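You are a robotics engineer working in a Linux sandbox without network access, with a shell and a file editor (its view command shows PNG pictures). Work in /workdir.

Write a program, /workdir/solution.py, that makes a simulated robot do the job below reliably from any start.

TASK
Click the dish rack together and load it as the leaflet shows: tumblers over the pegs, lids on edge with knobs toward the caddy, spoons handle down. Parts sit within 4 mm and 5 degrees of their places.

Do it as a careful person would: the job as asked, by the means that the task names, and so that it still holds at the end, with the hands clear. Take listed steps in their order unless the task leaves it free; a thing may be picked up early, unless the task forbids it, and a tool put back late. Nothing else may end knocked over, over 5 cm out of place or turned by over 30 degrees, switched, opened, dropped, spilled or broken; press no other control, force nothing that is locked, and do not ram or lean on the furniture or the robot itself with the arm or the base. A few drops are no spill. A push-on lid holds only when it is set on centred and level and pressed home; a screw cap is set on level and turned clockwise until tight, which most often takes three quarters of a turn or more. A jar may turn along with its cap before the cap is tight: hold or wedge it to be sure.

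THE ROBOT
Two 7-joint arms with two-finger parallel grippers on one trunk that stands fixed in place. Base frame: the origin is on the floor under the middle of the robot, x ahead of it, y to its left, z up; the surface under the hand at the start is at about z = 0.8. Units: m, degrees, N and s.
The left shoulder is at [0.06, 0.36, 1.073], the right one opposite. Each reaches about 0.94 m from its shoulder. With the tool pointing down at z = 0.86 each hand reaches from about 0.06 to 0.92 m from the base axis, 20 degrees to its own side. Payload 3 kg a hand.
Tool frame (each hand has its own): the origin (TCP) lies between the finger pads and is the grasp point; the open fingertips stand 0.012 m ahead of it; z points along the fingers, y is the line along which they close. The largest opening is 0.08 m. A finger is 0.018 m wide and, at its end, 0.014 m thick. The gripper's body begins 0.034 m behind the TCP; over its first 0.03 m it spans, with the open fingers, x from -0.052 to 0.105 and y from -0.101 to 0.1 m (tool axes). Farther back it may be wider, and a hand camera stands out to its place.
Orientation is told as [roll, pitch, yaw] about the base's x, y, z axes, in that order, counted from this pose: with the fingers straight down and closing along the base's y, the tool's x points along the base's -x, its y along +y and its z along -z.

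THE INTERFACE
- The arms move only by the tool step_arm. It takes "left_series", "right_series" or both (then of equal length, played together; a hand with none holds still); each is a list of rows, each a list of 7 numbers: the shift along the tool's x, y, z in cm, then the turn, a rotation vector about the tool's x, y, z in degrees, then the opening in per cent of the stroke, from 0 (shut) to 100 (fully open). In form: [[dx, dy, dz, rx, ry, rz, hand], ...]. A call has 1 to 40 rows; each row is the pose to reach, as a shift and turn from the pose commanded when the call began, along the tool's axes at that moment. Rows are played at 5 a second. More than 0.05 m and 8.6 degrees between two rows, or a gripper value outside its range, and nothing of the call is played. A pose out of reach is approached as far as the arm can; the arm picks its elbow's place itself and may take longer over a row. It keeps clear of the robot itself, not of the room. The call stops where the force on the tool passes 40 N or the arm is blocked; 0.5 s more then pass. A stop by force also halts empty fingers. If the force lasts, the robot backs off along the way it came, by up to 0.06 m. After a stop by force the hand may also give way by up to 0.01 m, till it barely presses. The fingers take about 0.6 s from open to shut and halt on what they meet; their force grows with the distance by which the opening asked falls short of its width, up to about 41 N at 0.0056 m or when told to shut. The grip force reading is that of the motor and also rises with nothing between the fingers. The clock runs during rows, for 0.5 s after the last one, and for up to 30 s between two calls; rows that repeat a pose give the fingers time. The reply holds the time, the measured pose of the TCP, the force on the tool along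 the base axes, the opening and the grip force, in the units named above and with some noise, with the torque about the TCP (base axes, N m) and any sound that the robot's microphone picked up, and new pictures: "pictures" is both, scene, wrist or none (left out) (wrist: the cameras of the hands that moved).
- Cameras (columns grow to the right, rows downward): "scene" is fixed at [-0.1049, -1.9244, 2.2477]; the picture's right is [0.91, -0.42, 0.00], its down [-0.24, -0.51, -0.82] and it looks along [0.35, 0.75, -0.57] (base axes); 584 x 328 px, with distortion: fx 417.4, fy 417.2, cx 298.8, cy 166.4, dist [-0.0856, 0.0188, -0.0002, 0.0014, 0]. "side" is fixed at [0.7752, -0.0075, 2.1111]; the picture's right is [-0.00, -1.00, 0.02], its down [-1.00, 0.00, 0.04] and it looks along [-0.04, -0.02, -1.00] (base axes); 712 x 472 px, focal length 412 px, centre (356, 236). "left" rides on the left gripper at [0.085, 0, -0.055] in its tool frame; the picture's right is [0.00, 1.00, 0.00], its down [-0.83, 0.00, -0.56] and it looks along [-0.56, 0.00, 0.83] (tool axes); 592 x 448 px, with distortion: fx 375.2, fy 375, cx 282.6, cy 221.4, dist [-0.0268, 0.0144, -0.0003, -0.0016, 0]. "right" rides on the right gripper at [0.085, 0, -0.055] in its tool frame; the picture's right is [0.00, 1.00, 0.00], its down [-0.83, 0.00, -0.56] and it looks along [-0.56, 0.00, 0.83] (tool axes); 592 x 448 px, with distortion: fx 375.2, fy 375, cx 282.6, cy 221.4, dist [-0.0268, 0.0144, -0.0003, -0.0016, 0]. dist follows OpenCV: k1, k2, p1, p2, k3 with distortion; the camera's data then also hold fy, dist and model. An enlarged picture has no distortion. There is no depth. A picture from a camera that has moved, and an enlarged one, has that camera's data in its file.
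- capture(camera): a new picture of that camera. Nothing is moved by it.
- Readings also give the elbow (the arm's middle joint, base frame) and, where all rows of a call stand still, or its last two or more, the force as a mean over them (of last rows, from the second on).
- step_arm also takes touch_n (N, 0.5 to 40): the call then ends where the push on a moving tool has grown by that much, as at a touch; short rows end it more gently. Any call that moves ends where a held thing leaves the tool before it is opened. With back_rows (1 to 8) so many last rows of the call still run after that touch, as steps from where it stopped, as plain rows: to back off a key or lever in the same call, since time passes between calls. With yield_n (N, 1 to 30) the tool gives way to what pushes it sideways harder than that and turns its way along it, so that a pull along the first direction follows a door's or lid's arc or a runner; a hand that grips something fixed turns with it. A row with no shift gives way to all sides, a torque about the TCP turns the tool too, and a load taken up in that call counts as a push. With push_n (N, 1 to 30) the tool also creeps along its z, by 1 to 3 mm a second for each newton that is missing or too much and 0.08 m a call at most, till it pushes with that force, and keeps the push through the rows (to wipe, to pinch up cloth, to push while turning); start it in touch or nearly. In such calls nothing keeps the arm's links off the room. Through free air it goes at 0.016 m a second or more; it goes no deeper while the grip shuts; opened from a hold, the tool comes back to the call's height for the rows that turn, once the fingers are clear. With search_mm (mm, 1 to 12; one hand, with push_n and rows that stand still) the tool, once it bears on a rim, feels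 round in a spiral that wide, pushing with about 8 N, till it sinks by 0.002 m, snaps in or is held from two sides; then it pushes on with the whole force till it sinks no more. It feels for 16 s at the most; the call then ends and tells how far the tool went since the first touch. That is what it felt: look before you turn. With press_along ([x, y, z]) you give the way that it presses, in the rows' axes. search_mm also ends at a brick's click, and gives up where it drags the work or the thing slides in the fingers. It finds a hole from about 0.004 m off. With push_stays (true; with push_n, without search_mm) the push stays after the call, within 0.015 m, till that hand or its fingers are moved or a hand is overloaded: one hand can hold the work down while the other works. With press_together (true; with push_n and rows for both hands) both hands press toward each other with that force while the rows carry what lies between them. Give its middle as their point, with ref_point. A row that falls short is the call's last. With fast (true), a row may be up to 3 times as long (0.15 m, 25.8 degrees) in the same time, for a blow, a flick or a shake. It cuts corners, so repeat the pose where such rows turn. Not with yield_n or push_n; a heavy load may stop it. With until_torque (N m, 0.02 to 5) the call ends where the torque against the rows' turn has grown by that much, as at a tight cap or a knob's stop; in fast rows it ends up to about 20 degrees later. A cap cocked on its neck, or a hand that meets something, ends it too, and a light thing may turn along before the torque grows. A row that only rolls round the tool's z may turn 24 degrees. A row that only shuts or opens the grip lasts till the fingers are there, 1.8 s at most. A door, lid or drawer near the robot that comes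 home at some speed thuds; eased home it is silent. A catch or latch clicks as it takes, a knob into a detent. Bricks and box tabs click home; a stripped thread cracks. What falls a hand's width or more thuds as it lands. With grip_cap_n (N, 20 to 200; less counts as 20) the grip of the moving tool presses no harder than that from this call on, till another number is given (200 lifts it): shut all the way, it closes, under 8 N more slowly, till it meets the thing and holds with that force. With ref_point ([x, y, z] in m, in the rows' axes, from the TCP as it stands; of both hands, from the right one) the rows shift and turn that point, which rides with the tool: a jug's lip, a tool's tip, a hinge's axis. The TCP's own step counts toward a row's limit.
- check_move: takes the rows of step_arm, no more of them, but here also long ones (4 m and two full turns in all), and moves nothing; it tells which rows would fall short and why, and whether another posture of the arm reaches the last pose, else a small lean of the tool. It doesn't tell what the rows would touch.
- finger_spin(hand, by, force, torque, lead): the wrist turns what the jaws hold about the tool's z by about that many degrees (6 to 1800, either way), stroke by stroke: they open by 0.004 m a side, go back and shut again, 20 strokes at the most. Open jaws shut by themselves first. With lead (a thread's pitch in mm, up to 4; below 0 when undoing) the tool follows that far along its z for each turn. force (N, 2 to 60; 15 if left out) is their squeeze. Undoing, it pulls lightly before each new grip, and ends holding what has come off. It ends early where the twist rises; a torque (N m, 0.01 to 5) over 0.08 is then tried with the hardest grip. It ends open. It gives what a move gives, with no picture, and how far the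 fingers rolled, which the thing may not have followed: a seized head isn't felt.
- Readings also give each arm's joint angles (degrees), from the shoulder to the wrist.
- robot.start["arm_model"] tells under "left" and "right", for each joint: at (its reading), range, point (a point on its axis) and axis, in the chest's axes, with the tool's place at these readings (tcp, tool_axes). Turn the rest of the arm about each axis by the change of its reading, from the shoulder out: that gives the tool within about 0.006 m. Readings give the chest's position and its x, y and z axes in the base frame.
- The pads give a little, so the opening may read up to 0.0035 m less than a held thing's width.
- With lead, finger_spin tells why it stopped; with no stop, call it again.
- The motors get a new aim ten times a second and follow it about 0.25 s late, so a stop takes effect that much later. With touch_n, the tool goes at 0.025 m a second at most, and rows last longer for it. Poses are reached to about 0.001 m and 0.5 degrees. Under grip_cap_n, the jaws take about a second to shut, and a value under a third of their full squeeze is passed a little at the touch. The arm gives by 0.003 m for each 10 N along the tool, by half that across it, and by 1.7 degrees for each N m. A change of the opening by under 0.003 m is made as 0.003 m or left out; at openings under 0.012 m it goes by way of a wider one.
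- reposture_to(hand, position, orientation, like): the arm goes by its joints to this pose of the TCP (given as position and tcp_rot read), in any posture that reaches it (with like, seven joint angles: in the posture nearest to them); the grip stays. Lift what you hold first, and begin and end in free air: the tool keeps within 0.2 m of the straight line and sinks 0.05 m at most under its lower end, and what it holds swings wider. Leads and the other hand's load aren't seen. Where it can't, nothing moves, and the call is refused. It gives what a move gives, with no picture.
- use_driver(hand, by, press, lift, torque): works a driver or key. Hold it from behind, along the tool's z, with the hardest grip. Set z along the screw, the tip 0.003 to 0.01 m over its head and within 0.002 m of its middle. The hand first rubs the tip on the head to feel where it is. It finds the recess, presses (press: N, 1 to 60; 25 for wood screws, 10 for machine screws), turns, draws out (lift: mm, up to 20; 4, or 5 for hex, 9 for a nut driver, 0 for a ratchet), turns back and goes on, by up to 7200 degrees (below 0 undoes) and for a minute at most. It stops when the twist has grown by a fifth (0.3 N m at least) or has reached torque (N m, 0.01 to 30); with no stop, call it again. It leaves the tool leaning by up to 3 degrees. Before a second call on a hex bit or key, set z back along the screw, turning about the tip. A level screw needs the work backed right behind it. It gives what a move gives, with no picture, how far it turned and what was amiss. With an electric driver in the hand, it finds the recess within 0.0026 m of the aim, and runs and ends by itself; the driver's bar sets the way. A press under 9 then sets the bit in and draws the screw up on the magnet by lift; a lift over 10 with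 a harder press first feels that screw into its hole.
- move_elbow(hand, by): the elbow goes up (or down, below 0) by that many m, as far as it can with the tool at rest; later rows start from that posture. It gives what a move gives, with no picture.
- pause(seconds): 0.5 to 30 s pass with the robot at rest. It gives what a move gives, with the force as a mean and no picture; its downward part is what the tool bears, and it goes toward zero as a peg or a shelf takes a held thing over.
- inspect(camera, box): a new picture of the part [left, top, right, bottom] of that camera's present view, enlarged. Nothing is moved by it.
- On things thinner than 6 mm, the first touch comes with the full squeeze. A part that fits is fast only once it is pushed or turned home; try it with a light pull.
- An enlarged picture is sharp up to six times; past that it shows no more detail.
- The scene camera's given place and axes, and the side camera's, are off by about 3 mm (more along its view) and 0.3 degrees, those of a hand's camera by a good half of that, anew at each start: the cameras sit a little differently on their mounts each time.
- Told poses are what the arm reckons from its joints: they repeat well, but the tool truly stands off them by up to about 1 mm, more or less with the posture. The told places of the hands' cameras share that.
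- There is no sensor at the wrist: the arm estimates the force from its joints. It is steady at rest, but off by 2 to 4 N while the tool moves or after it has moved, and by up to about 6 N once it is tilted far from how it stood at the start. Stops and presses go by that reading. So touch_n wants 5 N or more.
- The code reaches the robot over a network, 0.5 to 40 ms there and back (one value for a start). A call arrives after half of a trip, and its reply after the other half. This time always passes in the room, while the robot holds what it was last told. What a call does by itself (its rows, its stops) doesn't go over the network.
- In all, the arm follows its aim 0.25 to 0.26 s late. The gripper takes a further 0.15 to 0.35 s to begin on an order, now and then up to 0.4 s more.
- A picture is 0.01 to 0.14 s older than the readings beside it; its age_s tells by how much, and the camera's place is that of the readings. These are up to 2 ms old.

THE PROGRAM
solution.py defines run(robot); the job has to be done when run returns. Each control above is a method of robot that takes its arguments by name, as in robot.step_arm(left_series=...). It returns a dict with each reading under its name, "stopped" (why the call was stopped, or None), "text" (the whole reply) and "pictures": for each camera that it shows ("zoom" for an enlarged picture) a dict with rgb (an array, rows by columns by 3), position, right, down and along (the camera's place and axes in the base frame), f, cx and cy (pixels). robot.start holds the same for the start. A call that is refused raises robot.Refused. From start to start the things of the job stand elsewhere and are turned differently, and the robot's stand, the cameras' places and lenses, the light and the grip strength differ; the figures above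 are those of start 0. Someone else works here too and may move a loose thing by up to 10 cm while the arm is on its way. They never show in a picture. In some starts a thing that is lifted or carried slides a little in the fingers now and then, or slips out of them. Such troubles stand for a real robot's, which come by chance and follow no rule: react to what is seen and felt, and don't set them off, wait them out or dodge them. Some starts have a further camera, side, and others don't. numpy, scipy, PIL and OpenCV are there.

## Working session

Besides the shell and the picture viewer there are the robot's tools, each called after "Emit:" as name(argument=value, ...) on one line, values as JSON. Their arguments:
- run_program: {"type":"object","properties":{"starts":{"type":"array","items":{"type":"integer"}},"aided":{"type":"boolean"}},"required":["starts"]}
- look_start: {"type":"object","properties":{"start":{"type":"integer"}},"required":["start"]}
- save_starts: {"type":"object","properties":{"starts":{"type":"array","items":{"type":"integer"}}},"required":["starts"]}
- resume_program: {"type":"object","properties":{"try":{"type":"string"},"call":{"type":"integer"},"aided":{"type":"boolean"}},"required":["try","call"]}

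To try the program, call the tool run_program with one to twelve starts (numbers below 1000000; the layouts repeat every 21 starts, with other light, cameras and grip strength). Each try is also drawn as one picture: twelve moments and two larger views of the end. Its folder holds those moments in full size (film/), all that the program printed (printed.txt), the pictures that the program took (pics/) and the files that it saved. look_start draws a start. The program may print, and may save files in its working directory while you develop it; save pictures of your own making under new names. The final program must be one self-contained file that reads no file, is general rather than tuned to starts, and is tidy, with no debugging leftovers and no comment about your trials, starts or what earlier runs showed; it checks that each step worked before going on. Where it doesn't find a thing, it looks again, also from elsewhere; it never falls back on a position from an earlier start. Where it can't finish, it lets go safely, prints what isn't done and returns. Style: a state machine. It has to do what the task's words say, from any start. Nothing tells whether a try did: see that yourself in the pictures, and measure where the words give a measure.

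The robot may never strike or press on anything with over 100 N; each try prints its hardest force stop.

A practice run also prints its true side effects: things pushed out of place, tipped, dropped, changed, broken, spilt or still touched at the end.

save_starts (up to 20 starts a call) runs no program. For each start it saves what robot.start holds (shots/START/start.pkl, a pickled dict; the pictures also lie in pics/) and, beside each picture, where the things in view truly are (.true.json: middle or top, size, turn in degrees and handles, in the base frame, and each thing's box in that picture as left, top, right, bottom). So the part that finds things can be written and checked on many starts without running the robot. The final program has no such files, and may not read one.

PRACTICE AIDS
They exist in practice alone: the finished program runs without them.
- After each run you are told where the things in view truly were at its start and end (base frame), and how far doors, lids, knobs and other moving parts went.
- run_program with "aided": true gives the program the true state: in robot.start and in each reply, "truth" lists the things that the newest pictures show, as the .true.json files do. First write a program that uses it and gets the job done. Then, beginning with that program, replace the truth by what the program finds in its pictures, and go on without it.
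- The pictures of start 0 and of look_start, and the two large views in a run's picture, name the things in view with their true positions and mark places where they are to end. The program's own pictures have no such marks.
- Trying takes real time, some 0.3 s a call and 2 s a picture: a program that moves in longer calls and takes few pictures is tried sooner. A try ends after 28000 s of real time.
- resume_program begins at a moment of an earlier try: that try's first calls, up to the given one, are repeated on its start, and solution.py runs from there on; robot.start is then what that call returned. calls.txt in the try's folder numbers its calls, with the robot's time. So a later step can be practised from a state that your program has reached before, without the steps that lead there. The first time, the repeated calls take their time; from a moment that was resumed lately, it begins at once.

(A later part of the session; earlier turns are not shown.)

```bash
cd /workdir && cat src/50_job.py
```

```text
# ---------------------------------------------------------------- choosing moves

DETOUR_COST, HANDOVER_COST = 1.5, 4
HANDS_APART, LIFT_IN_PLACE = 0.012, 0.004


@dataclass
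class Move:
    """Which arm takes a thing with which grip, where it leaves it, and the other arm's move if that takes it over.

    That onward move begins aloft. A move in place rights the thing in its seat, lifts it out and sets it in anew.
    """
    cost: float
    arm: Arm
    thing: Thing
    grip: Grip
    start: np.ndarray = None
    take: Visit = None
    end: np.ndarray = None
    leave: Visit = None
    onward: "Move" = None
    aloft: bool = False
    in_place: bool = False

    @property
    def last(self):
        return self.onward.last if self.onward else self


def best(options):
    return min(filter(None, options), key=lambda move: move.cost, default=None)


def first(options):
    return next(filter(None, options), None)


def moves(arm, thing, grips, starts, ends, lift):
    """The cheapest move of one arm to each end that it can reach."""
    found = []
    take_cost, takes = arm.visits(thing, grips, starts, lift)
    usable = np.flatnonzero(np.isfinite(take_cost).any(1))
    if not len(usable):
        return found
    leave_cost, leaves = arm.visits(thing, [grips[g] for g in usable], ends)
    for e in np.flatnonzero(np.isfinite(leave_cost).any(0)):
        found.append(min((Move(take_cost[g, s] + leave_cost[k, e]
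                               + (np.abs(takes[g, s].q_loaded - leaves[k, e].q_loaded).max() / 100) ** 2,
                               arm, thing, grips[g], starts[s], takes[g, s], ends[e], leaves[k, e])
                          for k, g in enumerate(usable) if np.isfinite(leave_cost[k, e])
                          for s in np.flatnonzero(np.isfinite(take_cost[g]))), key=lambda move: move.cost))
    return found


def cheapest(cell, thing, grips, goals, handicap=None, lift=None, start=None):
    """The best move of either arm that brings the thing to one of the goals, or None."""
    starts, ends = thing.kind.alike([thing.T if start is None else start]), thing.kind.alike(goals)
    found = [move for arm in cell.arms for move in moves(arm, thing, grips, starts, ends, lift)]
    for move in found:
        move.cost += handicap(move.end) if handicap else 0
    return best(found)


def halts(arm, thing, grips, places):
    """For each grip that serves the thing at one of the places, a move that begins and ends there; cheapest first."""
    places = thing.kind.alike(places)
    costs, visits = arm.visits(thing, grips, places)
    found = [Move(costs[g, p], arm, thing, grips[g], places[p], visits[g, p], places[p], visits[g, p])
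             for g, p in enumerate(costs.argmin(1)) if np.isfinite(costs[g, p])]
    return sorted(found, key=lambda move: move.cost)


def parking(cell, thing):
    """Free places on the table, the roomiest and nearest to both arms first."""
    places = np.array([pose(x, y, TABLE, rz=yaw) @ rest.T for x in np.arange(0.46, 1.0, 0.025)
                       for y in np.arange(-0.28, 0.45, 0.025) for rest in thing.kind.rests
                       for yaw in range(0, rest.yaws[-1] + 1, 30)])
    room = np.concatenate([cell.room(thing, some) for some in np.array_split(places, 60)])
    order = np.argsort(norm(places[:, :2, 3] - (0.62, 0.1), axis=1) - 10 * room)
    return places[order[room[order] > 0.012]]


def refuge(cell, move):
    """A move that begins where the load of this one can be put: back where it stood or, if it lay, at a free place."""
    kind = move.thing.kind
    free = parking(cell, move.thing)[:60] if kind.steady and Thing(kind, move.start).fallen else ()
    back = None if move.aloft or move.in_place else move
    return len(free) and first(halts(move.arm, move.thing, [move.grip], free)) or back


def by_way_of_table(cell, thing, goals):
    """The first of two moves that bring a thing to a goal by setting it down in between, with the cost of both."""
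    kind = thing.kind
    grips = [*kind.grips, *(kind.spares if thing.fallen else ())]
    there, onward = ([found for arm in cell.arms if (found := halts(arm, thing, *end))]
                     for end in ((grips, [thing.T]), (kind.grips, goals)))
    if not (there and onward and kind.steady):
        return None

    def costs(options, places):
        total = np.vstack([found[0].arm.visits(thing, [move.grip for move in found], kind.alike(places))[0]
                           + [[move.cost] for move in found] for found in options])
        return total.reshape(len(total), len(places), -1).min((0, 2))

    places, batch = parking(cell, thing), 4000 // (len(kind.grips) * len(kind.twins))
    least, place = np.inf, None
    for k in range(0, min(len(places), 40 * batch), batch):
        if least < 5 + k / batch:
            break
        some = places[k:k + batch]
        total = costs(there, some)
        if np.isfinite(total).any():
            total[np.isfinite(total)] += costs(onward, some[np.isfinite(total)])
        if total.min() < least:
            least, place = total.min(), some[total.argmin()]
    move = None if place is None else cheapest(cell, thing, grips, [place])
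    return move and replace(move, cost=least + DETOUR_COST)


def meeting(giving, taking, twin):
    """Join a move of one arm to a move of the other in free air, where the thing counts as turned by twin."""
    thing, cell = giving.thing, giving.arm.cell
    rng, tools = cell.rng, np.array([giving.grip.T, twin @ taking.grip.T])
    aims = [(0.3, -2 * move.arm.chain.shoulder[1], -0.6) for move in (giving, taking)]
    spots = rng.uniform((0.52, -0.25, 0.96), (0.72, 0.3, 1.26), (300, 3))
    spots = spots[cell.gaps(spots[:, None], 0.09, [thing]) > 0.03][:48]
    places = np.array([pose(*spot) for spot in spots])
    for place in places:
        aimed = Rotation.align_vectors(unit(rng.normal(aims, 0.4)), rng.normal(tools[:, :3, 2], 0.01))
        place[:3, :3] = aimed[0].as_matrix()
    places = places @ pose(*-thing.kind.solid.middle)
    total, visits = 8 * (spots[:, 2] - TABLE) + 30 * np.maximum(0.62 - spots[:, 0], 0), []
    for move, T in zip((giving, taking), tools):
        cost, found = move.arm.holds(thing, move.grip, places @ T)
        total, visits = total + move.cost + cost, [*visits, found]
    for k in np.argsort(total)[:np.isfinite(total).sum()]:
        links, radii = giving.arm.body(visits[0][k].q_loaded)
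        others, sizes = taking.arm.body([visits[1][k].q_loaded, visits[1][k].q_empty])
        gaps, at_hover = (cdist(links[0], centres) - radii[:, None] - sizes for centres in others)
        skin, arms = carry(places[k], thing.kind.solid.skin), np.vstack([links[0, len(HAND):], others[0, len(HAND):]])
        if min(gaps[len(HAND):].min(), gaps[:, len(HAND):].min(), cdist(skin, arms).min() - radii[-1],
               cell.gaps(skin, 0.0, [thing])) > 0.03 and at_hover[2 * len(FINGER):].min() > 0.025:
            return replace(giving, cost=total[k] + HANDOVER_COST, end=places[k], leave=visits[0][k],
                           onward=replace(taking, start=places[k] @ twin, take=visits[1][k], aloft=True))
    return None


def relays(givings, takings):
    """Moves that begin as one of givings and go on, in the other hand, as one of takings."""
    def swept(grip, twin):
        centres, radii = hand_balls(np.array([twin @ grip.T @ pose(z=-back) for back in (0, 0.04)]), grip.opening)
        return centres.reshape(-1, 3), np.tile(radii, 2)

    pairs = []
    for giving, taking in itertools.product(givings, takings):
        own, radii = swept(giving.grip, pose())
        gap, turn = max(((cdist(own, swept(taking.grip, pose(rz=turn))[0]) - radii[:, None] - radii).min(), turn)
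                        for turn in giving.thing.kind.twins)
        if gap > HANDS_APART:
            pairs.append((giving.cost + taking.cost + 0.03 / gap, giving, taking, pose(rz=turn)))
    return list(filter(None, (meeting(*pair) for _, *pair in sorted(pairs, key=lambda pair: pair[0])[:20])))


def by_way_of_hand(cell, thing, goals):
    """The first of the moves that bring a thing to a goal by passing it to the other hand, and back if need be."""
    grips = [*thing.kind.grips, *thing.kind.spares]
    firsts = {arm: halts(arm, thing, grips, [thing.T]) for arm in cell.arms}
    lasts = {arm: halts(arm, thing, thing.kind.grips, goals)[:3] for arm in cell.arms}
    once = best(move for arm in cell.arms for move in relays(firsts[arm], lasts[arm.other]))
    return once or best(move for arm in cell.arms if firsts[arm] for move in relays(
        firsts[arm][:10], relays([Move(grip.cost, arm.other, thing, grip) for grip in grips], lasts[arm][:1])))


def way_round(cell, thing, goals, needed):
    """The best detour. Only a fallen thing, or one that has no other way, is passed from hand to hand."""
    parked = by_way_of_table(cell, thing, goals)
    return best([parked, by_way_of_hand(cell, thing, goals)]) if thing.fallen or needed and not parked else parked


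def rack_places(cell, base):
    """Where the base can stand so that the arms reach every seat, and a handicap for such a pose."""
    def handicap(T):
        return (((T[0, 3] - 0.76) / 0.02) ** 2 + ((T[1, 3] + 0.1) / 0.06) ** 2 + (wrap(heading(T) + 4, 180) / 6) ** 2
                + 4 * math.exp(-cell.room(base, T[None])[0] / 0.012))

    places = np.array([pose(x, y, TABLE, rz=yaw) for x in np.arange(0.73, 0.805, 0.01)
                       for y in np.arange(-0.22, 0.01, 0.01) for yaw in range(-16, 13, 4)])
    places = places[cell.room(base, places) > 0.004]
    if not len(places):
        raise Trouble("there is no room for the rack")
    return sorted(places, key=handicap)[:12], handicap


# ---------------------------------------------------------------- the job

SURVEY = {
    "left": [((0.50, 0.38), 0.46, 0, 72, 0), ((0.86, 0.33), 0.50, 10, 60, 180), ((0.83, 0.08), 0.50, -25, 58, 0),
             ((0.52, 0.02), 0.44, -80, 68, 0), ((0.56, 0.20), 0.46, 0, 86, 0), ((0.68, 0.36), 0.44, 35, 66, 60)],
    "right": [((0.52, -0.62), 0.46, 0, 72, 0), ((0.80, -0.55), 0.48, -10, 60, 180), ((0.83, -0.18), 0.50, 25, 58, 0),
              ((0.52, -0.15), 0.44, 80, 68, 0), ((0.56, -0.40), 0.46, 0, 86, 0), ((0.62, -0.60), 0.44, -60, 66, 0)],
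}
REVIEW = {"left": [(-35, 35), (0, 45)], "right": [(20, 40), (60, 25)]}
SEARCH_ORDER = (BASE, BASKET, SMALL_LID, LARGE_LID, SPOON, CADDY, PANEL, TUMBLER)
STANDING_SLACK = (0.004, 0.004, 0.0005, 0.3, 0.3, 3)
HELD_SLACK = (0.003, 0.0012, 0.003, 1, 5, 1)
PASSED_SLACK = (0.004, 0.003, 0.004, 3, 6, 3)
RACK_SLACK = (0.003, 0.003, 0.0012, 0.2, 0.2, 0.8)
SEATED_SLACK = (0.002, 0.002, 0.001, 2, 2, 2)
PIVOTS = [pose(ry=turn) for turn in (0, -5, 5, -10, 10)]
SLIDES = [pose(ry=way) @ pose(z=far) @ pose(ry=-way) for far in (0.007, 0.014) for way in range(0, 360, 45)]
GROPES = np.array([(0, 0, 0), (0, 0, 0), (0, 1.5, 0), (0, -1.5, 0), (1.5, 0, 0), (-1.5, 0, 0)]) / 1000
MOST_ATTEMPTS, MOST_TOUCH_UPS, MOST_SURVEYS, MOST_TROUBLES = 7, 3, 16, 20


class Job:
    """The state machine: each state is a method that returns the next one, or None at the end."""

    def __init__(self, robot):
        self.cell = Cell(robot)
        self.seats = leaflet()
        self.move = self.entry = self.last_seen = None
        self.close_ups = []
        self.parks = self.in_doubt = self.review_due = False
        self.surveys = self.troubles = self.jams = 0

    def run(self):
        state = self.survey
        while state:
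            try:
                state = state()
            except (Trouble, self.cell.robot.Refused) as trouble:
                print(f"{state.__name__}: {trouble}")
                self.troubles += 1
                state = self.recover if self.troubles < MOST_TROUBLES else self.finish
                if self.troubles > MOST_TROUBLES + 2:
                    break
        undone = [seat.name + " (in, but askew)" * bool(seat.thing) for seat in self.seats
                  if not seat.thing or seat.askew]
        print("Not done: " + ", ".join(undone) if undone else "The rack is clicked together and loaded.")

    # -- states

    def survey(self):
        """Look over the table with both hands and find the parts whose places aren't known."""
        cell, views = self.cell, self.tour() + self.close_ups
        if not self.surveys:
            balance(views, cell.arms)
            calibrate(views, cell.arms)
        if self.rack:
            frame = [thing for thing in self.rack if thing.kind in (BASE, PANEL, BASKET)]
            match, = fit(views, [Guess(frame, LYING_SLACK)], cell.things, reach=0.016)
            if match.support > 0.4:
                self.shift_rack(match.move)
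        doubted = [thing for kind in SEARCH_ORDER for thing in self.loose(kind) if self.in_doubt]
        self.surveys, self.in_doubt = self.surveys + 1, False
        scan = Scan(views, [thing for thing in cell.things if thing not in doubted])
        cell.things = scan.known
        scan.confirm(doubted)
        if not self.find(MAT):
            scan.find_furnishings()
        for kind in SEARCH_ORDER:
            scan.find(kind, self.missing(kind))
        if self.seat.carrier and self.missing(self.seat.kind):
            self.search_seat(scan)
        for kind in SEARCH_ORDER if self.last_seen is not None else ():
            for fall in kind.falls:
                for _ in range(self.missing(kind)):
                    if not scan.find_fallen(kind, fall, self.last_seen):
                        break
        panels = [panel.T for panel in self.loose(PANEL)]
        if len(panels) == 2 and not self.find(HOLDER) and apart(*panels)[0] < 0.08:
            cell.things.append(Thing(HOLDER, pose(*sum(panels)[:2, 3] / 2, TABLE, rz=heading(panels[0]))))
        complete = self.find(MAT) and not any(self.missing(kind) for kind in SEARCH_ORDER)
        return self.choose if complete or self.surveys % 3 == 0 else self.survey

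    def choose(self):
        """Plan a move that straightens a thing in its seat, or brings one to the next empty seat or nearer to it."""
        cell, seat = self.cell, self.seat
        self.move, self.jams = None, 0
        if not self.in_doubt and self.plan_touch_up():
            return self.approach
        if self.review_due and not (seat and seat.roomy):
            return self.review
        if seat is None or seat.attempts >= MOST_ATTEMPTS or self.surveys > MOST_SURVEYS:
            return self.finish
        loose = self.loose(seat.kind)
        if self.in_doubt or not loose:
            return self.survey
        if seat.roomy and any(map(seat.takes, loose)):
            seat.thing = first(filter(seat.takes, loose))
            return self.choose
        seat.attempts += 1
        self.review_due |= seat.roomy
        if seat.carrier:
            base = self.rack[0].T
            self.shift_rack(pose(*base[:2, 3], TABLE, rz=heading(base)) @ inv(base))
            goals, handicap = [seat.T @ entry for entry in seat.entries], seat.handicap
        else:
            goals, handicap = rack_places(cell, loose[0])
< truncated lines 302-380 >
...     if abs(taker.width - onward.grip.width) > 0.0035:
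            raise Trouble(f"the jaws missed the {thing.kind.name}")
        giver.load, taker.load, taker.held, taker.grip = None, thing, inv(taker.T) @ thing.T @ twin, onward.grip
        self.move, self.parks = onward, bool(onward.onward)
        giver.set_jaws(move.grip.opening)
        giver.line(giver.T @ pose(z=-thing.kind.hover), pace=0.025)
        giver.set_jaws(0.08)
        giver.travel(giver.home)
        return self.carry

    def set_down(self):
        """Stand the thing on the table."""
        move, arm = self.move, self.move.arm
        try:
            self.measure([arm.look()])
        except Trouble:
            if not self.in_doubt:
                raise
        landing = shifted(move.end @ move.leave.grip.T, move.leave.heave) @ inv(move.grip.T) @ inv(arm.held)
        arm.line(raised(landing, 0.025), pace=0.02)
        arm.line(raised(landing, -0.004), pace=0.003, touch_n=7)
        arm.load, move.thing.T = None, move.end
        return self.release

    def align(self):
        """Bring the thing just over its seat, measuring both with the cameras of the two hands."""
        arm, load = self.move.arm, self.move.thing
        skin = carry(load.T, load.kind.solid.skin)
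        near = np.vstack([carry(thing.T, thing.kind.solid.skin) for thing in self.landmarks()])
        self.post_watcher((load.middle + carry(self.move.end, load.kind.solid.middle)) / 2,
                          near[np.argsort(cdist(near, skin).min(1))[:40]])
        for _ in range(2):
            self.measure([arm.look(), arm.other.look()])
            if not arm.fits(self.goal @ inv(arm.held)):
                raise Trouble(f"the {load.kind.name} has slid too far in the fingers")
            arm.line(raised(self.goal, load.kind.depth + 0.011) @ inv(arm.held), pace=0.02)
        return self.insert

    def insert(self):
        """Lower the thing into its seat; a panel is pressed till it clicks."""
        arm, seat = self.move.arm, self.seat
        reply = arm.line(self.goal @ inv(arm.held), touch_n=8)
        short = arm.load.T[2, 3] - self.goal[2, 3]
        if short > 0.01:
            if self.jams + 1 == len(GROPES):
                raise Trouble(f"the {seat.kind.name} doesn't go into its seat")
            self.jams += 1
            arm.nudge((0, 0, seat.kind.lift - short), pace=0.02)
            return self.align
        if seat.kind is PANEL:
            pushes = (arm.nudge((0, 0, -0.002), hold=1) for _ in range(16))
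            seat.clicked = any("snap" in reply["text"] for reply in itertools.chain([reply], pushes))
            arm.nudge((0, 0, 0.0003 * max(arm.read("force")[2], 0)))
        arm.load, self.move.thing.T = None, seat.T
        return self.release

    def release(self):
        """Let go and draw the hand back."""
        move, arm = self.move, self.move.arm
        arm.set_jaws(move.leave.grip.opening)
        if move.leave.heave.any():
            arm.nudge(-move.leave.heave, pace=0.012)
        arm.nudge(move.leave.way, pace=0.025)
        arm.set_jaws(0.08)
        return self.choose if self.in_doubt else self.check

    def check(self):
        """See where the thing has come to rest, and count the seat as filled if it is there."""
        arm, seat, thing = self.move.arm, self.seat, self.move.thing
        if self.bound_for_rack:
            turn = pose(rz=wrap(heading(self.entry), 180))
            self.match([arm.look(), arm.other.look()], thing, [seat.T @ lean @ turn for lean in seat.leans],
                       STANDING_SLACK if seat.kind is TUMBLER else SEATED_SLACK)
            if seat.takes(thing):
                seat.thing = thing
        else:
            self.locate(LYING_SLACK)
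            if not self.parks:
                seat.thing, thing.T = thing, thing.T @ pose(rz=180 * (thing.T[0, 0] < 0))
        return self.choose

    def review(self):
        """Measure the lids and spoons again, as later work may have shaken them."""
        cell, basket = self.cell, self.find(BASKET)[0]
        self.review_due = False
        cell.go_home()
        views = [view for arm in cell.arms for view in arm.look_round(
            [(basket.middle + (0, 0, 0.07), 0.38, *sight, 0) for sight in REVIEW[arm.side]])]
        if not views:
            raise Trouble("no hand can look at the rack")
        self.shift_rack(fit(views, [Guess([basket], RACK_SLACK)], cell.things, views[0])[0].move)
        for seat in (seat for seat in self.seats if seat.roomy and seat.thing):
            thing, seat.thing, self.last_seen = seat.thing, None, seat.T[:2, 3]
            self.match(views, thing, [thing.T, *(seat.T @ lean for lean in seat.leans)], SEATED_SLACK)
            if not seat.takes(thing):
                raise Trouble(f"the {thing.kind.name} has left its seat")
            seat.thing = thing
        return self.choose

    def recover(self):
        """Back the hand out of what went wrong; what it still holds is put down or, failing that, tried again."""
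        self.in_doubt = True
        if self.move:
            move, arm = self.move, self.move.arm
            self.last_seen = move.thing.middle[:2]
            if self.seat.clicked:
                self.seat.thing, move.thing.T, arm.load = move.thing, self.seat.T, None
            if arm.load:
                if move.onward:
                    arm.other.set_jaws(move.onward.grip.opening)
                    arm.other.back_out(0.06)
                arm.back_out(arm.load.kind.lift)
                arm.other.travel(arm.other.home)
                if spot := refuge(self.cell, move):
                    self.move, self.parks = replace(move, end=spot.start, leave=spot.take, onward=None), True
                self.in_doubt, self.jams = bool(spot), 0
                return self.carry
            arm.set_jaws(max(move.take.grip.opening, arm.opening))
            arm.back_out(0.1)
        return self.choose

    def finish(self):
        """Lower what is still held till it rests, let go, and take both hands away."""
        for arm in sorted(self.cell.arms, key=lambda arm: arm.T[2, 3]):
            if arm.load:
                for _ in range(4):
                    if arm.nudge((0, 0, -0.15), touch_n=7)["stopped"]:
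                        break
                arm.load = None
                arm.set_jaws(self.move.grip.opening)
                arm.back_out(0.1)
            arm.travel(arm.home)

    # -- helpers of the states

    @property
    def seat(self):
        """The first empty seat."""
        return next((seat for seat in self.seats if not seat.thing), None)

    @property
    def rack(self):
        return [seat.thing for seat in self.seats if seat.thing]

    @property
    def bound_for_rack(self):
        return self.move and self.seat.carrier and not self.parks

    @property
    def goal(self):
        """Where the load is to go; after a jam, a little to one side."""
        return shifted(self.seat.T @ self.entry, GROPES[self.jams])

    def find(self, kind):
        return [thing for thing in self.cell.things if thing.kind is kind]

    def loose(self, kind):
        return [thing for thing in self.find(kind) if thing not in self.rack]

    def missing(self, kind):
        return sum(seat.kind is kind for seat in self.seats) - len(self.find(kind))

    def turn(self, thing):
        """A fallen thing comes last, when it has most room round it, but first if it lies in or by the rack."""
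        return thing.fallen * (-1 if set(self.cell.touching(thing, 0.03)) & set(self.rack) else 1)

    def in_the_way(self, thing, goal):
        """Whether another loose thing lies where this one is to go."""
        there = set(self.cell.touching(Thing(thing.kind, goal))) - {thing, *self.rack}
        return any(other.fallen for other in there if other.kind.grips)

    def plan_touch_up(self):
        """Plan to straighten the first thing that stands askew and can be gripped there; tell whether there is one.

        If its measured pose leaves the hand no room, it is taken to stand in the nearest of its seat's leans.
        """
        for seat in itertools.takewhile(lambda seat: seat.thing, self.seats):
            if seat.askew and seat.touch_ups < MOST_TOUCH_UPS:
                grips = [*seat.kind.grips, *seat.kind.spares]
                goals = [seat.T @ entry for entry in seat.entries if apart(entry, pose())[1] < SQUARE[2]]
                likely = min(seat.kind.alike([seat.T @ lean for lean in seat.leans]),
                             key=lambda T: np.dot(apart(T, seat.thing.T), (300, 1)))
                if move := first(cheapest(self.cell, seat.thing, grips, goals, seat.handicap, LIFT_IN_PLACE, start)
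                                 for start in (seat.thing.T, likely)):
                    self.move, self.entry = replace(move, in_place=True), inv(seat.T) @ move.end
                    self.parks, self.review_due = False, True
                    seat.thing, seat.touch_ups = None, seat.touch_ups + 1
                    return True
        return False

    def think_again(self, loose):
        """Where no move is found, fallen things are looked for anew, and those in roomy seats are taken to give way."""
        for thing in (thing for thing in loose if thing.fallen):
            self.last_seen = thing.middle[:2]
            self.cell.things.remove(thing)
        for seat in (seat for seat in self.seats if seat.roomy and seat.thing):
            seat.thing.T = seat.T

    def shift_rack(self, move):
        for thing in self.rack:
            thing.T = move @ thing.T

    def landmarks(self):
        """The things by which the seat is told."""
        further = {TUMBLER: PANEL, BASKET: PANEL, SPOON: BASKET}.get(self.seat.kind)
        return [self.seat.carrier.thing] + [thing for thing in self.rack if thing.kind is further]

    def tour(self):
        """Pictures of the table and of where a thing was lost, from above all on it and from new sides each time."""
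        cell, seat = self.cell, self.seat
        swing = (0, 25, -25)[self.surveys % 3]
        lost = [] if self.last_seen is None else [(*self.last_seen, ground(self.rack, self.last_seen))]
        perhaps = [Thing(UNSEEN, pose(z=TABLE)), *([Thing(seat.kind, seat.T)] if seat.carrier else [])]
        cell.go_home()
        with cell.supposing(self.rack + perhaps):
            return [view for arm in cell.arms for view in arm.look_round(
                [((*spot, TABLE), far, azimuth + swing, *rest) for spot, far, azimuth, *rest in SURVEY[arm.side]]
                + [(point, 0.4, azimuth + swing, 68, 0) for point in lost for azimuth in (-50, 50)])]

    def search_seat(self, scan):
        """A thing that was lost over its seat may have ended in it after all."""
        seat = self.seat
        if self.last_seen is None or norm(self.last_seen - seat.T[:2, 3]) > 0.12:
            return
        things = [Thing(seat.kind, seat.T @ lean) for lean in seat.leans]
        matches = [fit(scan.views, [Guess([thing], ASLANT_SLACK)], scan.known, reach=0.01)[0] for thing in things]
        thing, match = max(zip(things, matches), key=lambda pair: pair[1].support)
        if match.support > 0.5:
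            thing.T = match.move @ thing.T
            scan.explain(thing)
            if seat.takes(thing):
                seat.thing = thing

    def post_watcher(self, target, points=()):
        """Send the free hand to where it sees the thing of the move, and these points, from another side."""
        arm, thing = self.move.arm, self.move.thing
        skin = carry(thing.T, thing.kind.solid.skin)
        points = np.array([*points, *skin[::max(len(skin) // 40, 1)]]) + (0, 0, 0.003)
        reach = 0.3 + norm(thing.kind.solid.high - thing.kind.solid.low) / 4
        stances = np.array([(reach + more, azimuth, elevation, 0, 6 * more) for more in (0, 0.1)
                            for azimuth in range(-120, 121, 20) for elevation in (20, 35, 50)], float)
        rays = np.array([pose(ry=90 + elevation, rz=azimuth)[:3, 2] for _, azimuth, elevation, _, _ in stances])
        own = unit(target - (arm.T @ CAMERA)[:3, 3])
        stances[:, 4] += 2 * (rays @ own) ** 2 - 10 * arm.sight(target - stances[:, :1] * rays, points)
        q = arm.other.viewpoint(target, stances)
        if q is not None:
            arm.other.travel(q)

    def locate(self, slack):
        """Find the thing of the move anew from the hand over it and, if that leaves a doubt, from the other hand.

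        If a fallen thing doesn't lie as was thought, these pictures are kept for the next search.
        """
        arm, thing = self.move.arm, self.move.thing
        views, self.close_ups = [arm.look()], []
        match = settle(views, thing, self.cell.things, slack)
        if match.support > 0.2 and match.weakest < 0.33:
            self.post_watcher(thing.middle)
            views.append(arm.other.look())
            match = settle(views, thing, self.cell.things, slack, views[0])
            arm.other.travel(arm.other.home)
        if match.weakest < 0.22:
            self.close_ups = views if thing.fallen else []
            raise Trouble(f"the {thing.kind.name} is no longer where it was")
        thing.T = match.move @ thing.T

    def match(self, views, thing, poses, slack, frame=None, further=()):
        """Fit a thing, and with it the rack if a move is bound there.

        The poses are tried in turn, and the further ones if none of those is borne out well.
        """
        others, tries = [other for other in self.cell.things if other is not thing], []
        rack = [Guess(self.landmarks(), RACK_SLACK)] if self.bound_for_rack else []

        def attempt(T):
            found, *marks = fit(views, [Guess([Thing(thing.kind, T)], slack, frame), *rack], others, views[0])
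            T = found.move @ T
            merit = found.support + sum(mark.support for mark in marks) / 3 - min(apart(poses[0], T)[1], 15) / 100
            tries.append((-merit, len(tries), T, found.support, marks))
            return found.support > 0.8

        sure = any(map(attempt, poses))
        if min(tries)[3] < 0.62:
            sure = any(map(attempt, further))
        if not sure:
            attempt(min(tries)[2])
        *_, T, support, marks = min(tries)
        if support < 0.3:
            raise Trouble(f"the {thing.kind.name} isn't seen where it should be")
        thing.T = T
        for mark in marks:
            if mark.support < 0.28:
                raise Trouble("the rack is no longer where it was")
            self.shift_rack(mark.move)

    def measure(self, views, slack=HELD_SLACK):
        """Find how the load sits in the hand, however it has slid."""
        arm = self.move.arm
        pivoted, slid = ([arm.T @ slip @ arm.held for slip in slips] for slips in (PIVOTS, SLIDES))
        self.match(views, arm.load, pivoted, slack, arm.T, slid)
        arm.held = inv(arm.T) @ arm.load.T


def run(robot):
    Job(robot).run()
```

View /workdir/v/c.png

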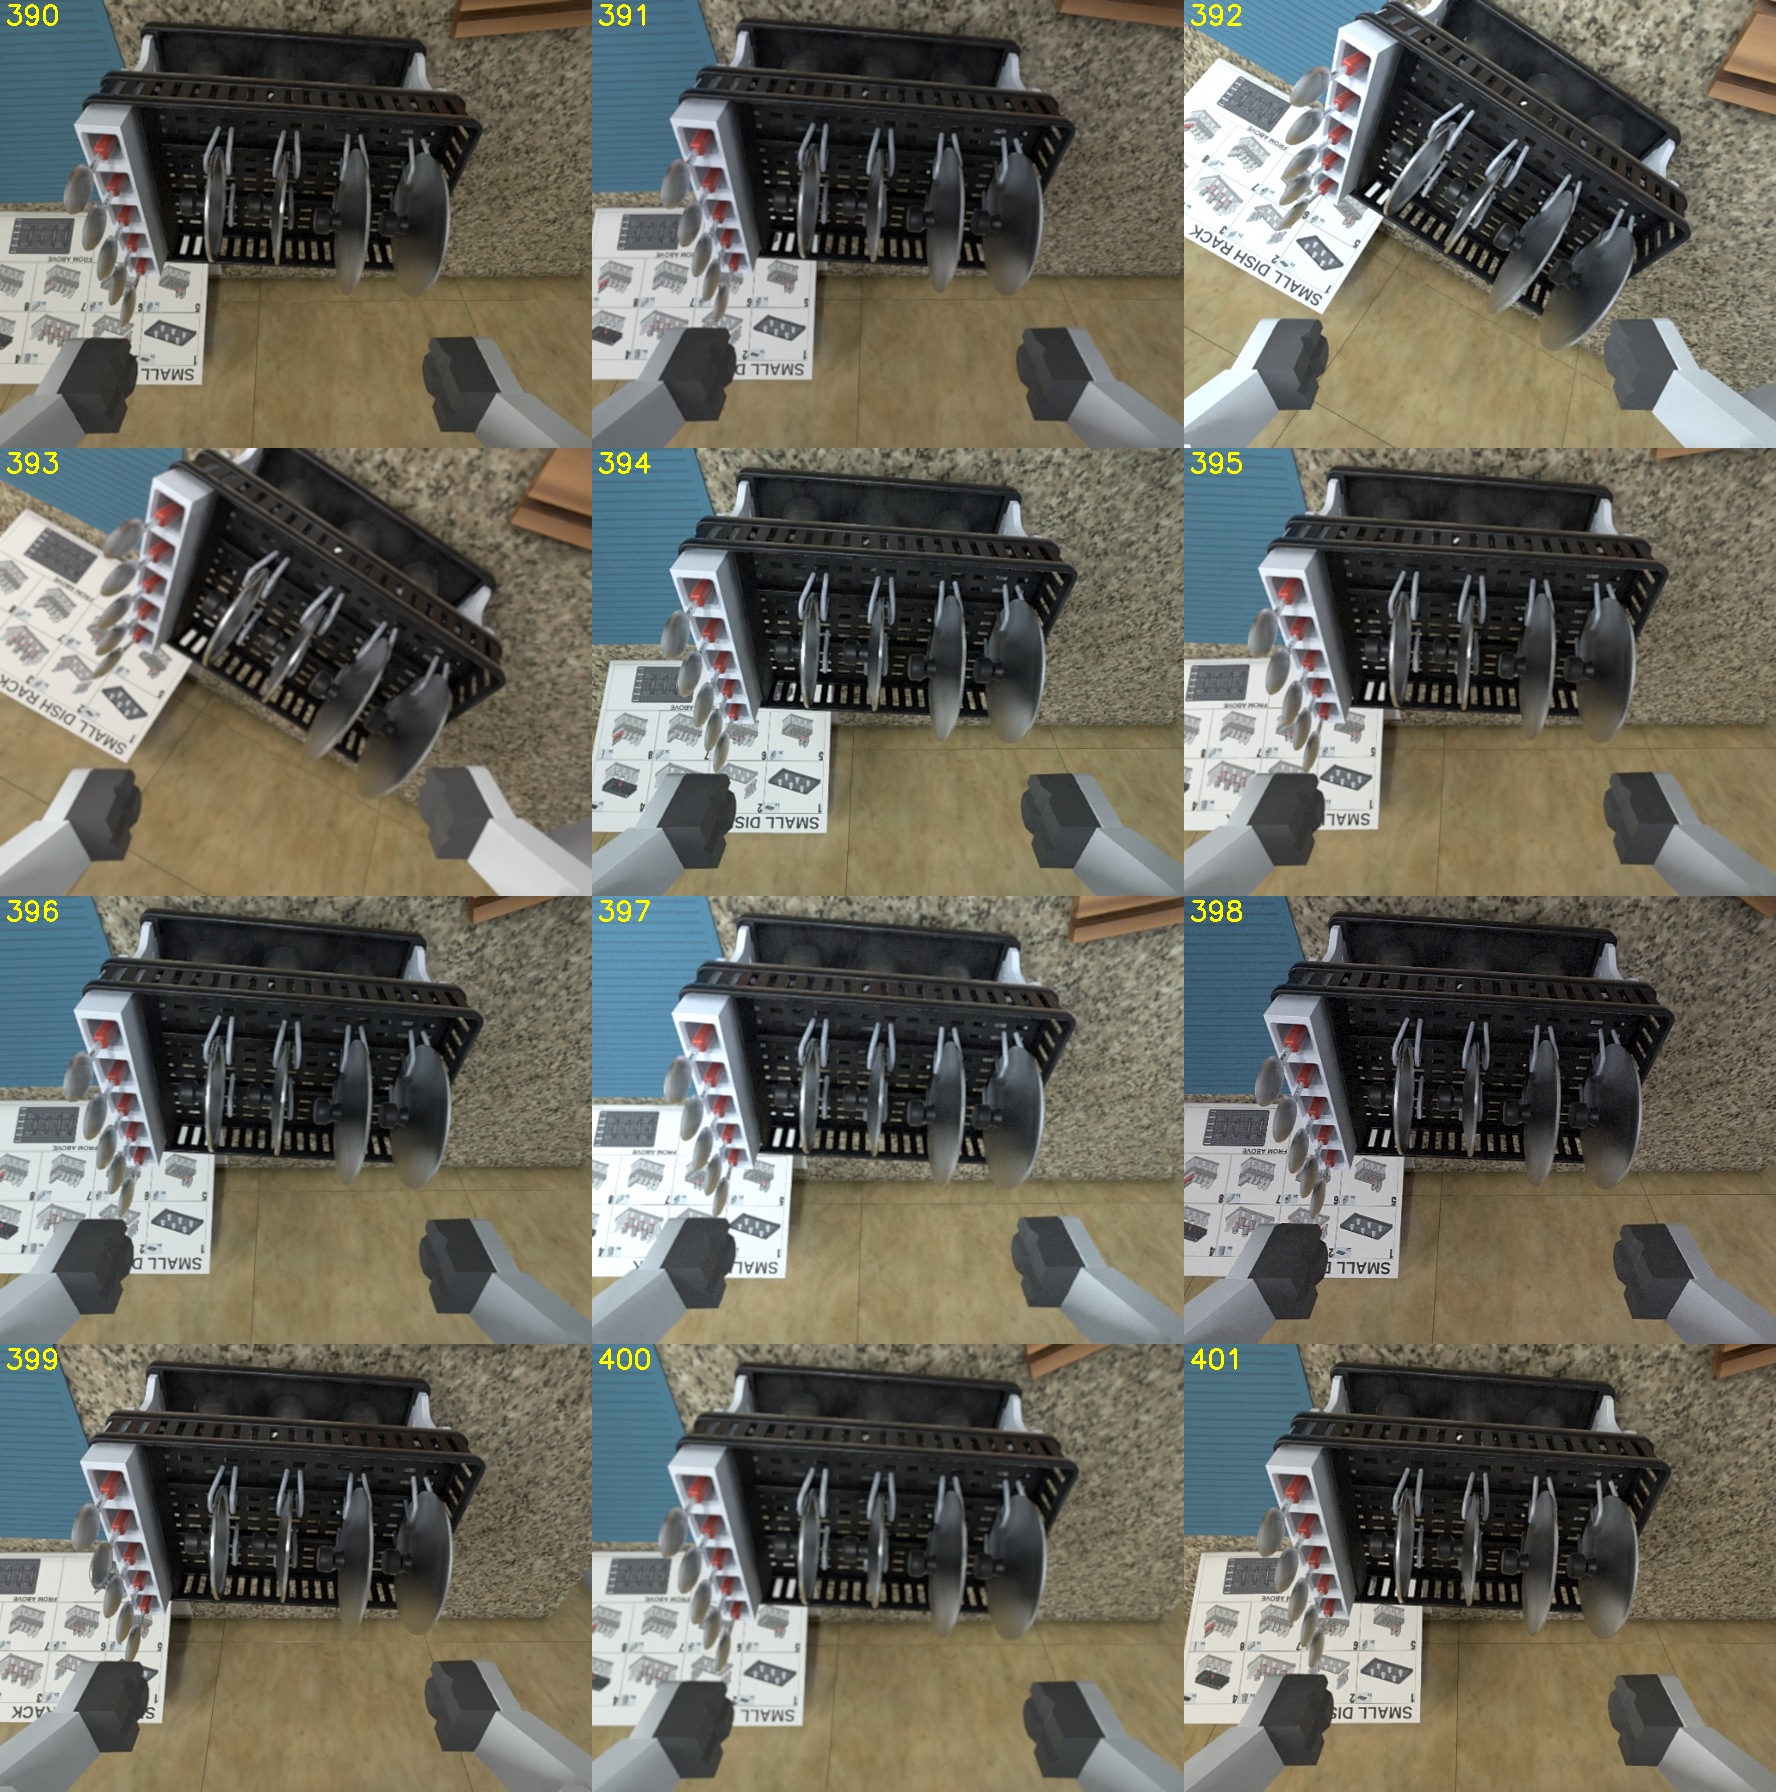

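```bash
cd /workdir && sed -n 298,384p src/50_job.py
```

```text
            self.shift_rack(pose(*base[:2, 3], TABLE, rz=heading(base)) @ inv(base))
            goals, handicap = [seat.T @ entry for entry in seat.entries], seat.handicap
        else:
            goals, handicap = rack_places(cell, loose[0])
        loose.sort(key=lambda thing: (self.turn(thing), norm(thing.middle - goals[0][:3, 3])))
        for _, things in itertools.groupby(loose, self.turn):
            things = [thing for thing in things if not self.in_the_way(thing, goals[0])]
            direct = first(cheapest(cell, thing, seat.kind.grips, goals, handicap) for thing in things)
            awkward = not direct or seat.carrier and direct.cost > 6.5 and not self.parks
            detour = first(way_round(cell, thing, goals, not direct) for thing in things[:1 if direct else None]
                           if awkward)
            self.move = best([direct, detour])
            if self.move:
                break
        else:
            self.think_again(loose)
            raise Trouble(f"no arm can bring a {seat.kind.name} to its seat")
        self.parks = self.move is detour
        self.entry = seat.carrier and inv(seat.T) @ self.move.last.end
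        return self.approach

    def approach(self):
        """Close in on the thing, checking on the way that it is still there."""
        move, arm, thing = self.move, self.move.arm, self.move.thing
        thing.T = move.start
        arm.other.travel(arm.other.home)
        if arm.opening < 0.08:
            arm.set_jaws(0.08)
        arm.travel(move.take.q_empty)
        self.locate(STANDING_SLACK)
        arm.opening, catch = move.take.grip.opening, move.take.grip.T
        stopped = arm.line(shifted(thing.T @ catch, 0.35 * move.take.way), pace=0.03)["stopped"]
        if not stopped:
            match = settle([arm.look()], thing, self.cell.things, STANDING_SLACK)
            if match.support < 0.25:
                raise Trouble(f"the {thing.kind.name} is no longer where it was")
            thing.T = move.start = match.move @ thing.T
            stopped = arm.line(thing.T @ catch, touch_n=10)["stopped"]
        if stopped and apart(arm.T, thing.T @ catch)[0] > 0.004:
            self.cell.snags.append(thing.T @ catch)
            raise Trouble(f"the hand met something on its way to the {thing.kind.name}")
        return self.grasp

    def grasp(self):
        """Shut the jaws and lift the thing; one that stands askew in its seat is first set upright there."""
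        move, arm, thing = self.move, self.move.arm, self.move.thing
        arm.set_jaws(0.0)
        held, excess = inv(arm.T) @ thing.T, arm.width - move.grip.width
        if move.take.heave.any():
            arm.nudge(move.take.heave, pace=0.012)
            held, excess = inv(move.grip.T), min(arm.width - move.grip.width, 0)
        if abs(excess) > 0.0035:
            self.cell.snags.append(thing.T @ move.take.grip.T)
            raise Trouble(f"the jaws missed the {thing.kind.name}")
        arm.load, arm.held, arm.grip = thing, held, move.grip
        if move.in_place:
            arm.nudge((0, 0, LIFT_IN_PLACE))
            arm.line(raised(self.goal, LIFT_IN_PLACE) @ inv(held), pace=0.004)
        for height, pace in ((0.01, 0.01), (thing.kind.lift - 0.01, 0.03)):
            if arm.nudge((0, 0, height), pace=pace)["stopped"]:
                raise Trouble(f"the {thing.kind.name} didn't come up")
        return self.carry

    def carry(self):
        """Take the thing to the hover over its new place."""
        self.move.arm.travel(self.move.leave.q_loaded)
        return self.hand_over if self.move.onward else self.align if self.bound_for_rack else self.set_down

    def hand_over(self):
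        """Let the other hand take the thing, then open the first one and take it away."""
        move, onward, thing = self.move, self.move.onward, self.move.thing
        giver, taker, twin = move.arm, onward.arm, inv(move.end) @ onward.start
        self.post_watcher(thing.middle)
        self.measure([giver.look(), taker.look()], PASSED_SLACK)
        taker.travel(onward.take.q_empty)
        taker.opening = onward.grip.opening
        for back, options in ((0.35 * thing.kind.hover, {}), (0, {"touch_n": 10})):
            self.measure([taker.look(), giver.look()], PASSED_SLACK)
            contact = thing.T @ twin @ onward.grip.T @ pose(z=-back)
            if taker.line(contact, pace=0.02, **options)["stopped"] and apart(taker.T, contact)[0] > 0.004:
                raise Trouble(f"the hand met something on its way to the {thing.kind.name}")
        taker.set_jaws(0.0)
        if abs(taker.width - onward.grip.width) > 0.0035:
            raise Trouble(f"the jaws missed the {thing.kind.name}")
        giver.load, taker.load, taker.held, taker.grip = None, thing, inv(taker.T) @ thing.T @ twin, onward.grip
        self.move, self.parks = onward, bool(onward.onward)
        giver.set_jaws(move.grip.opening)
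```

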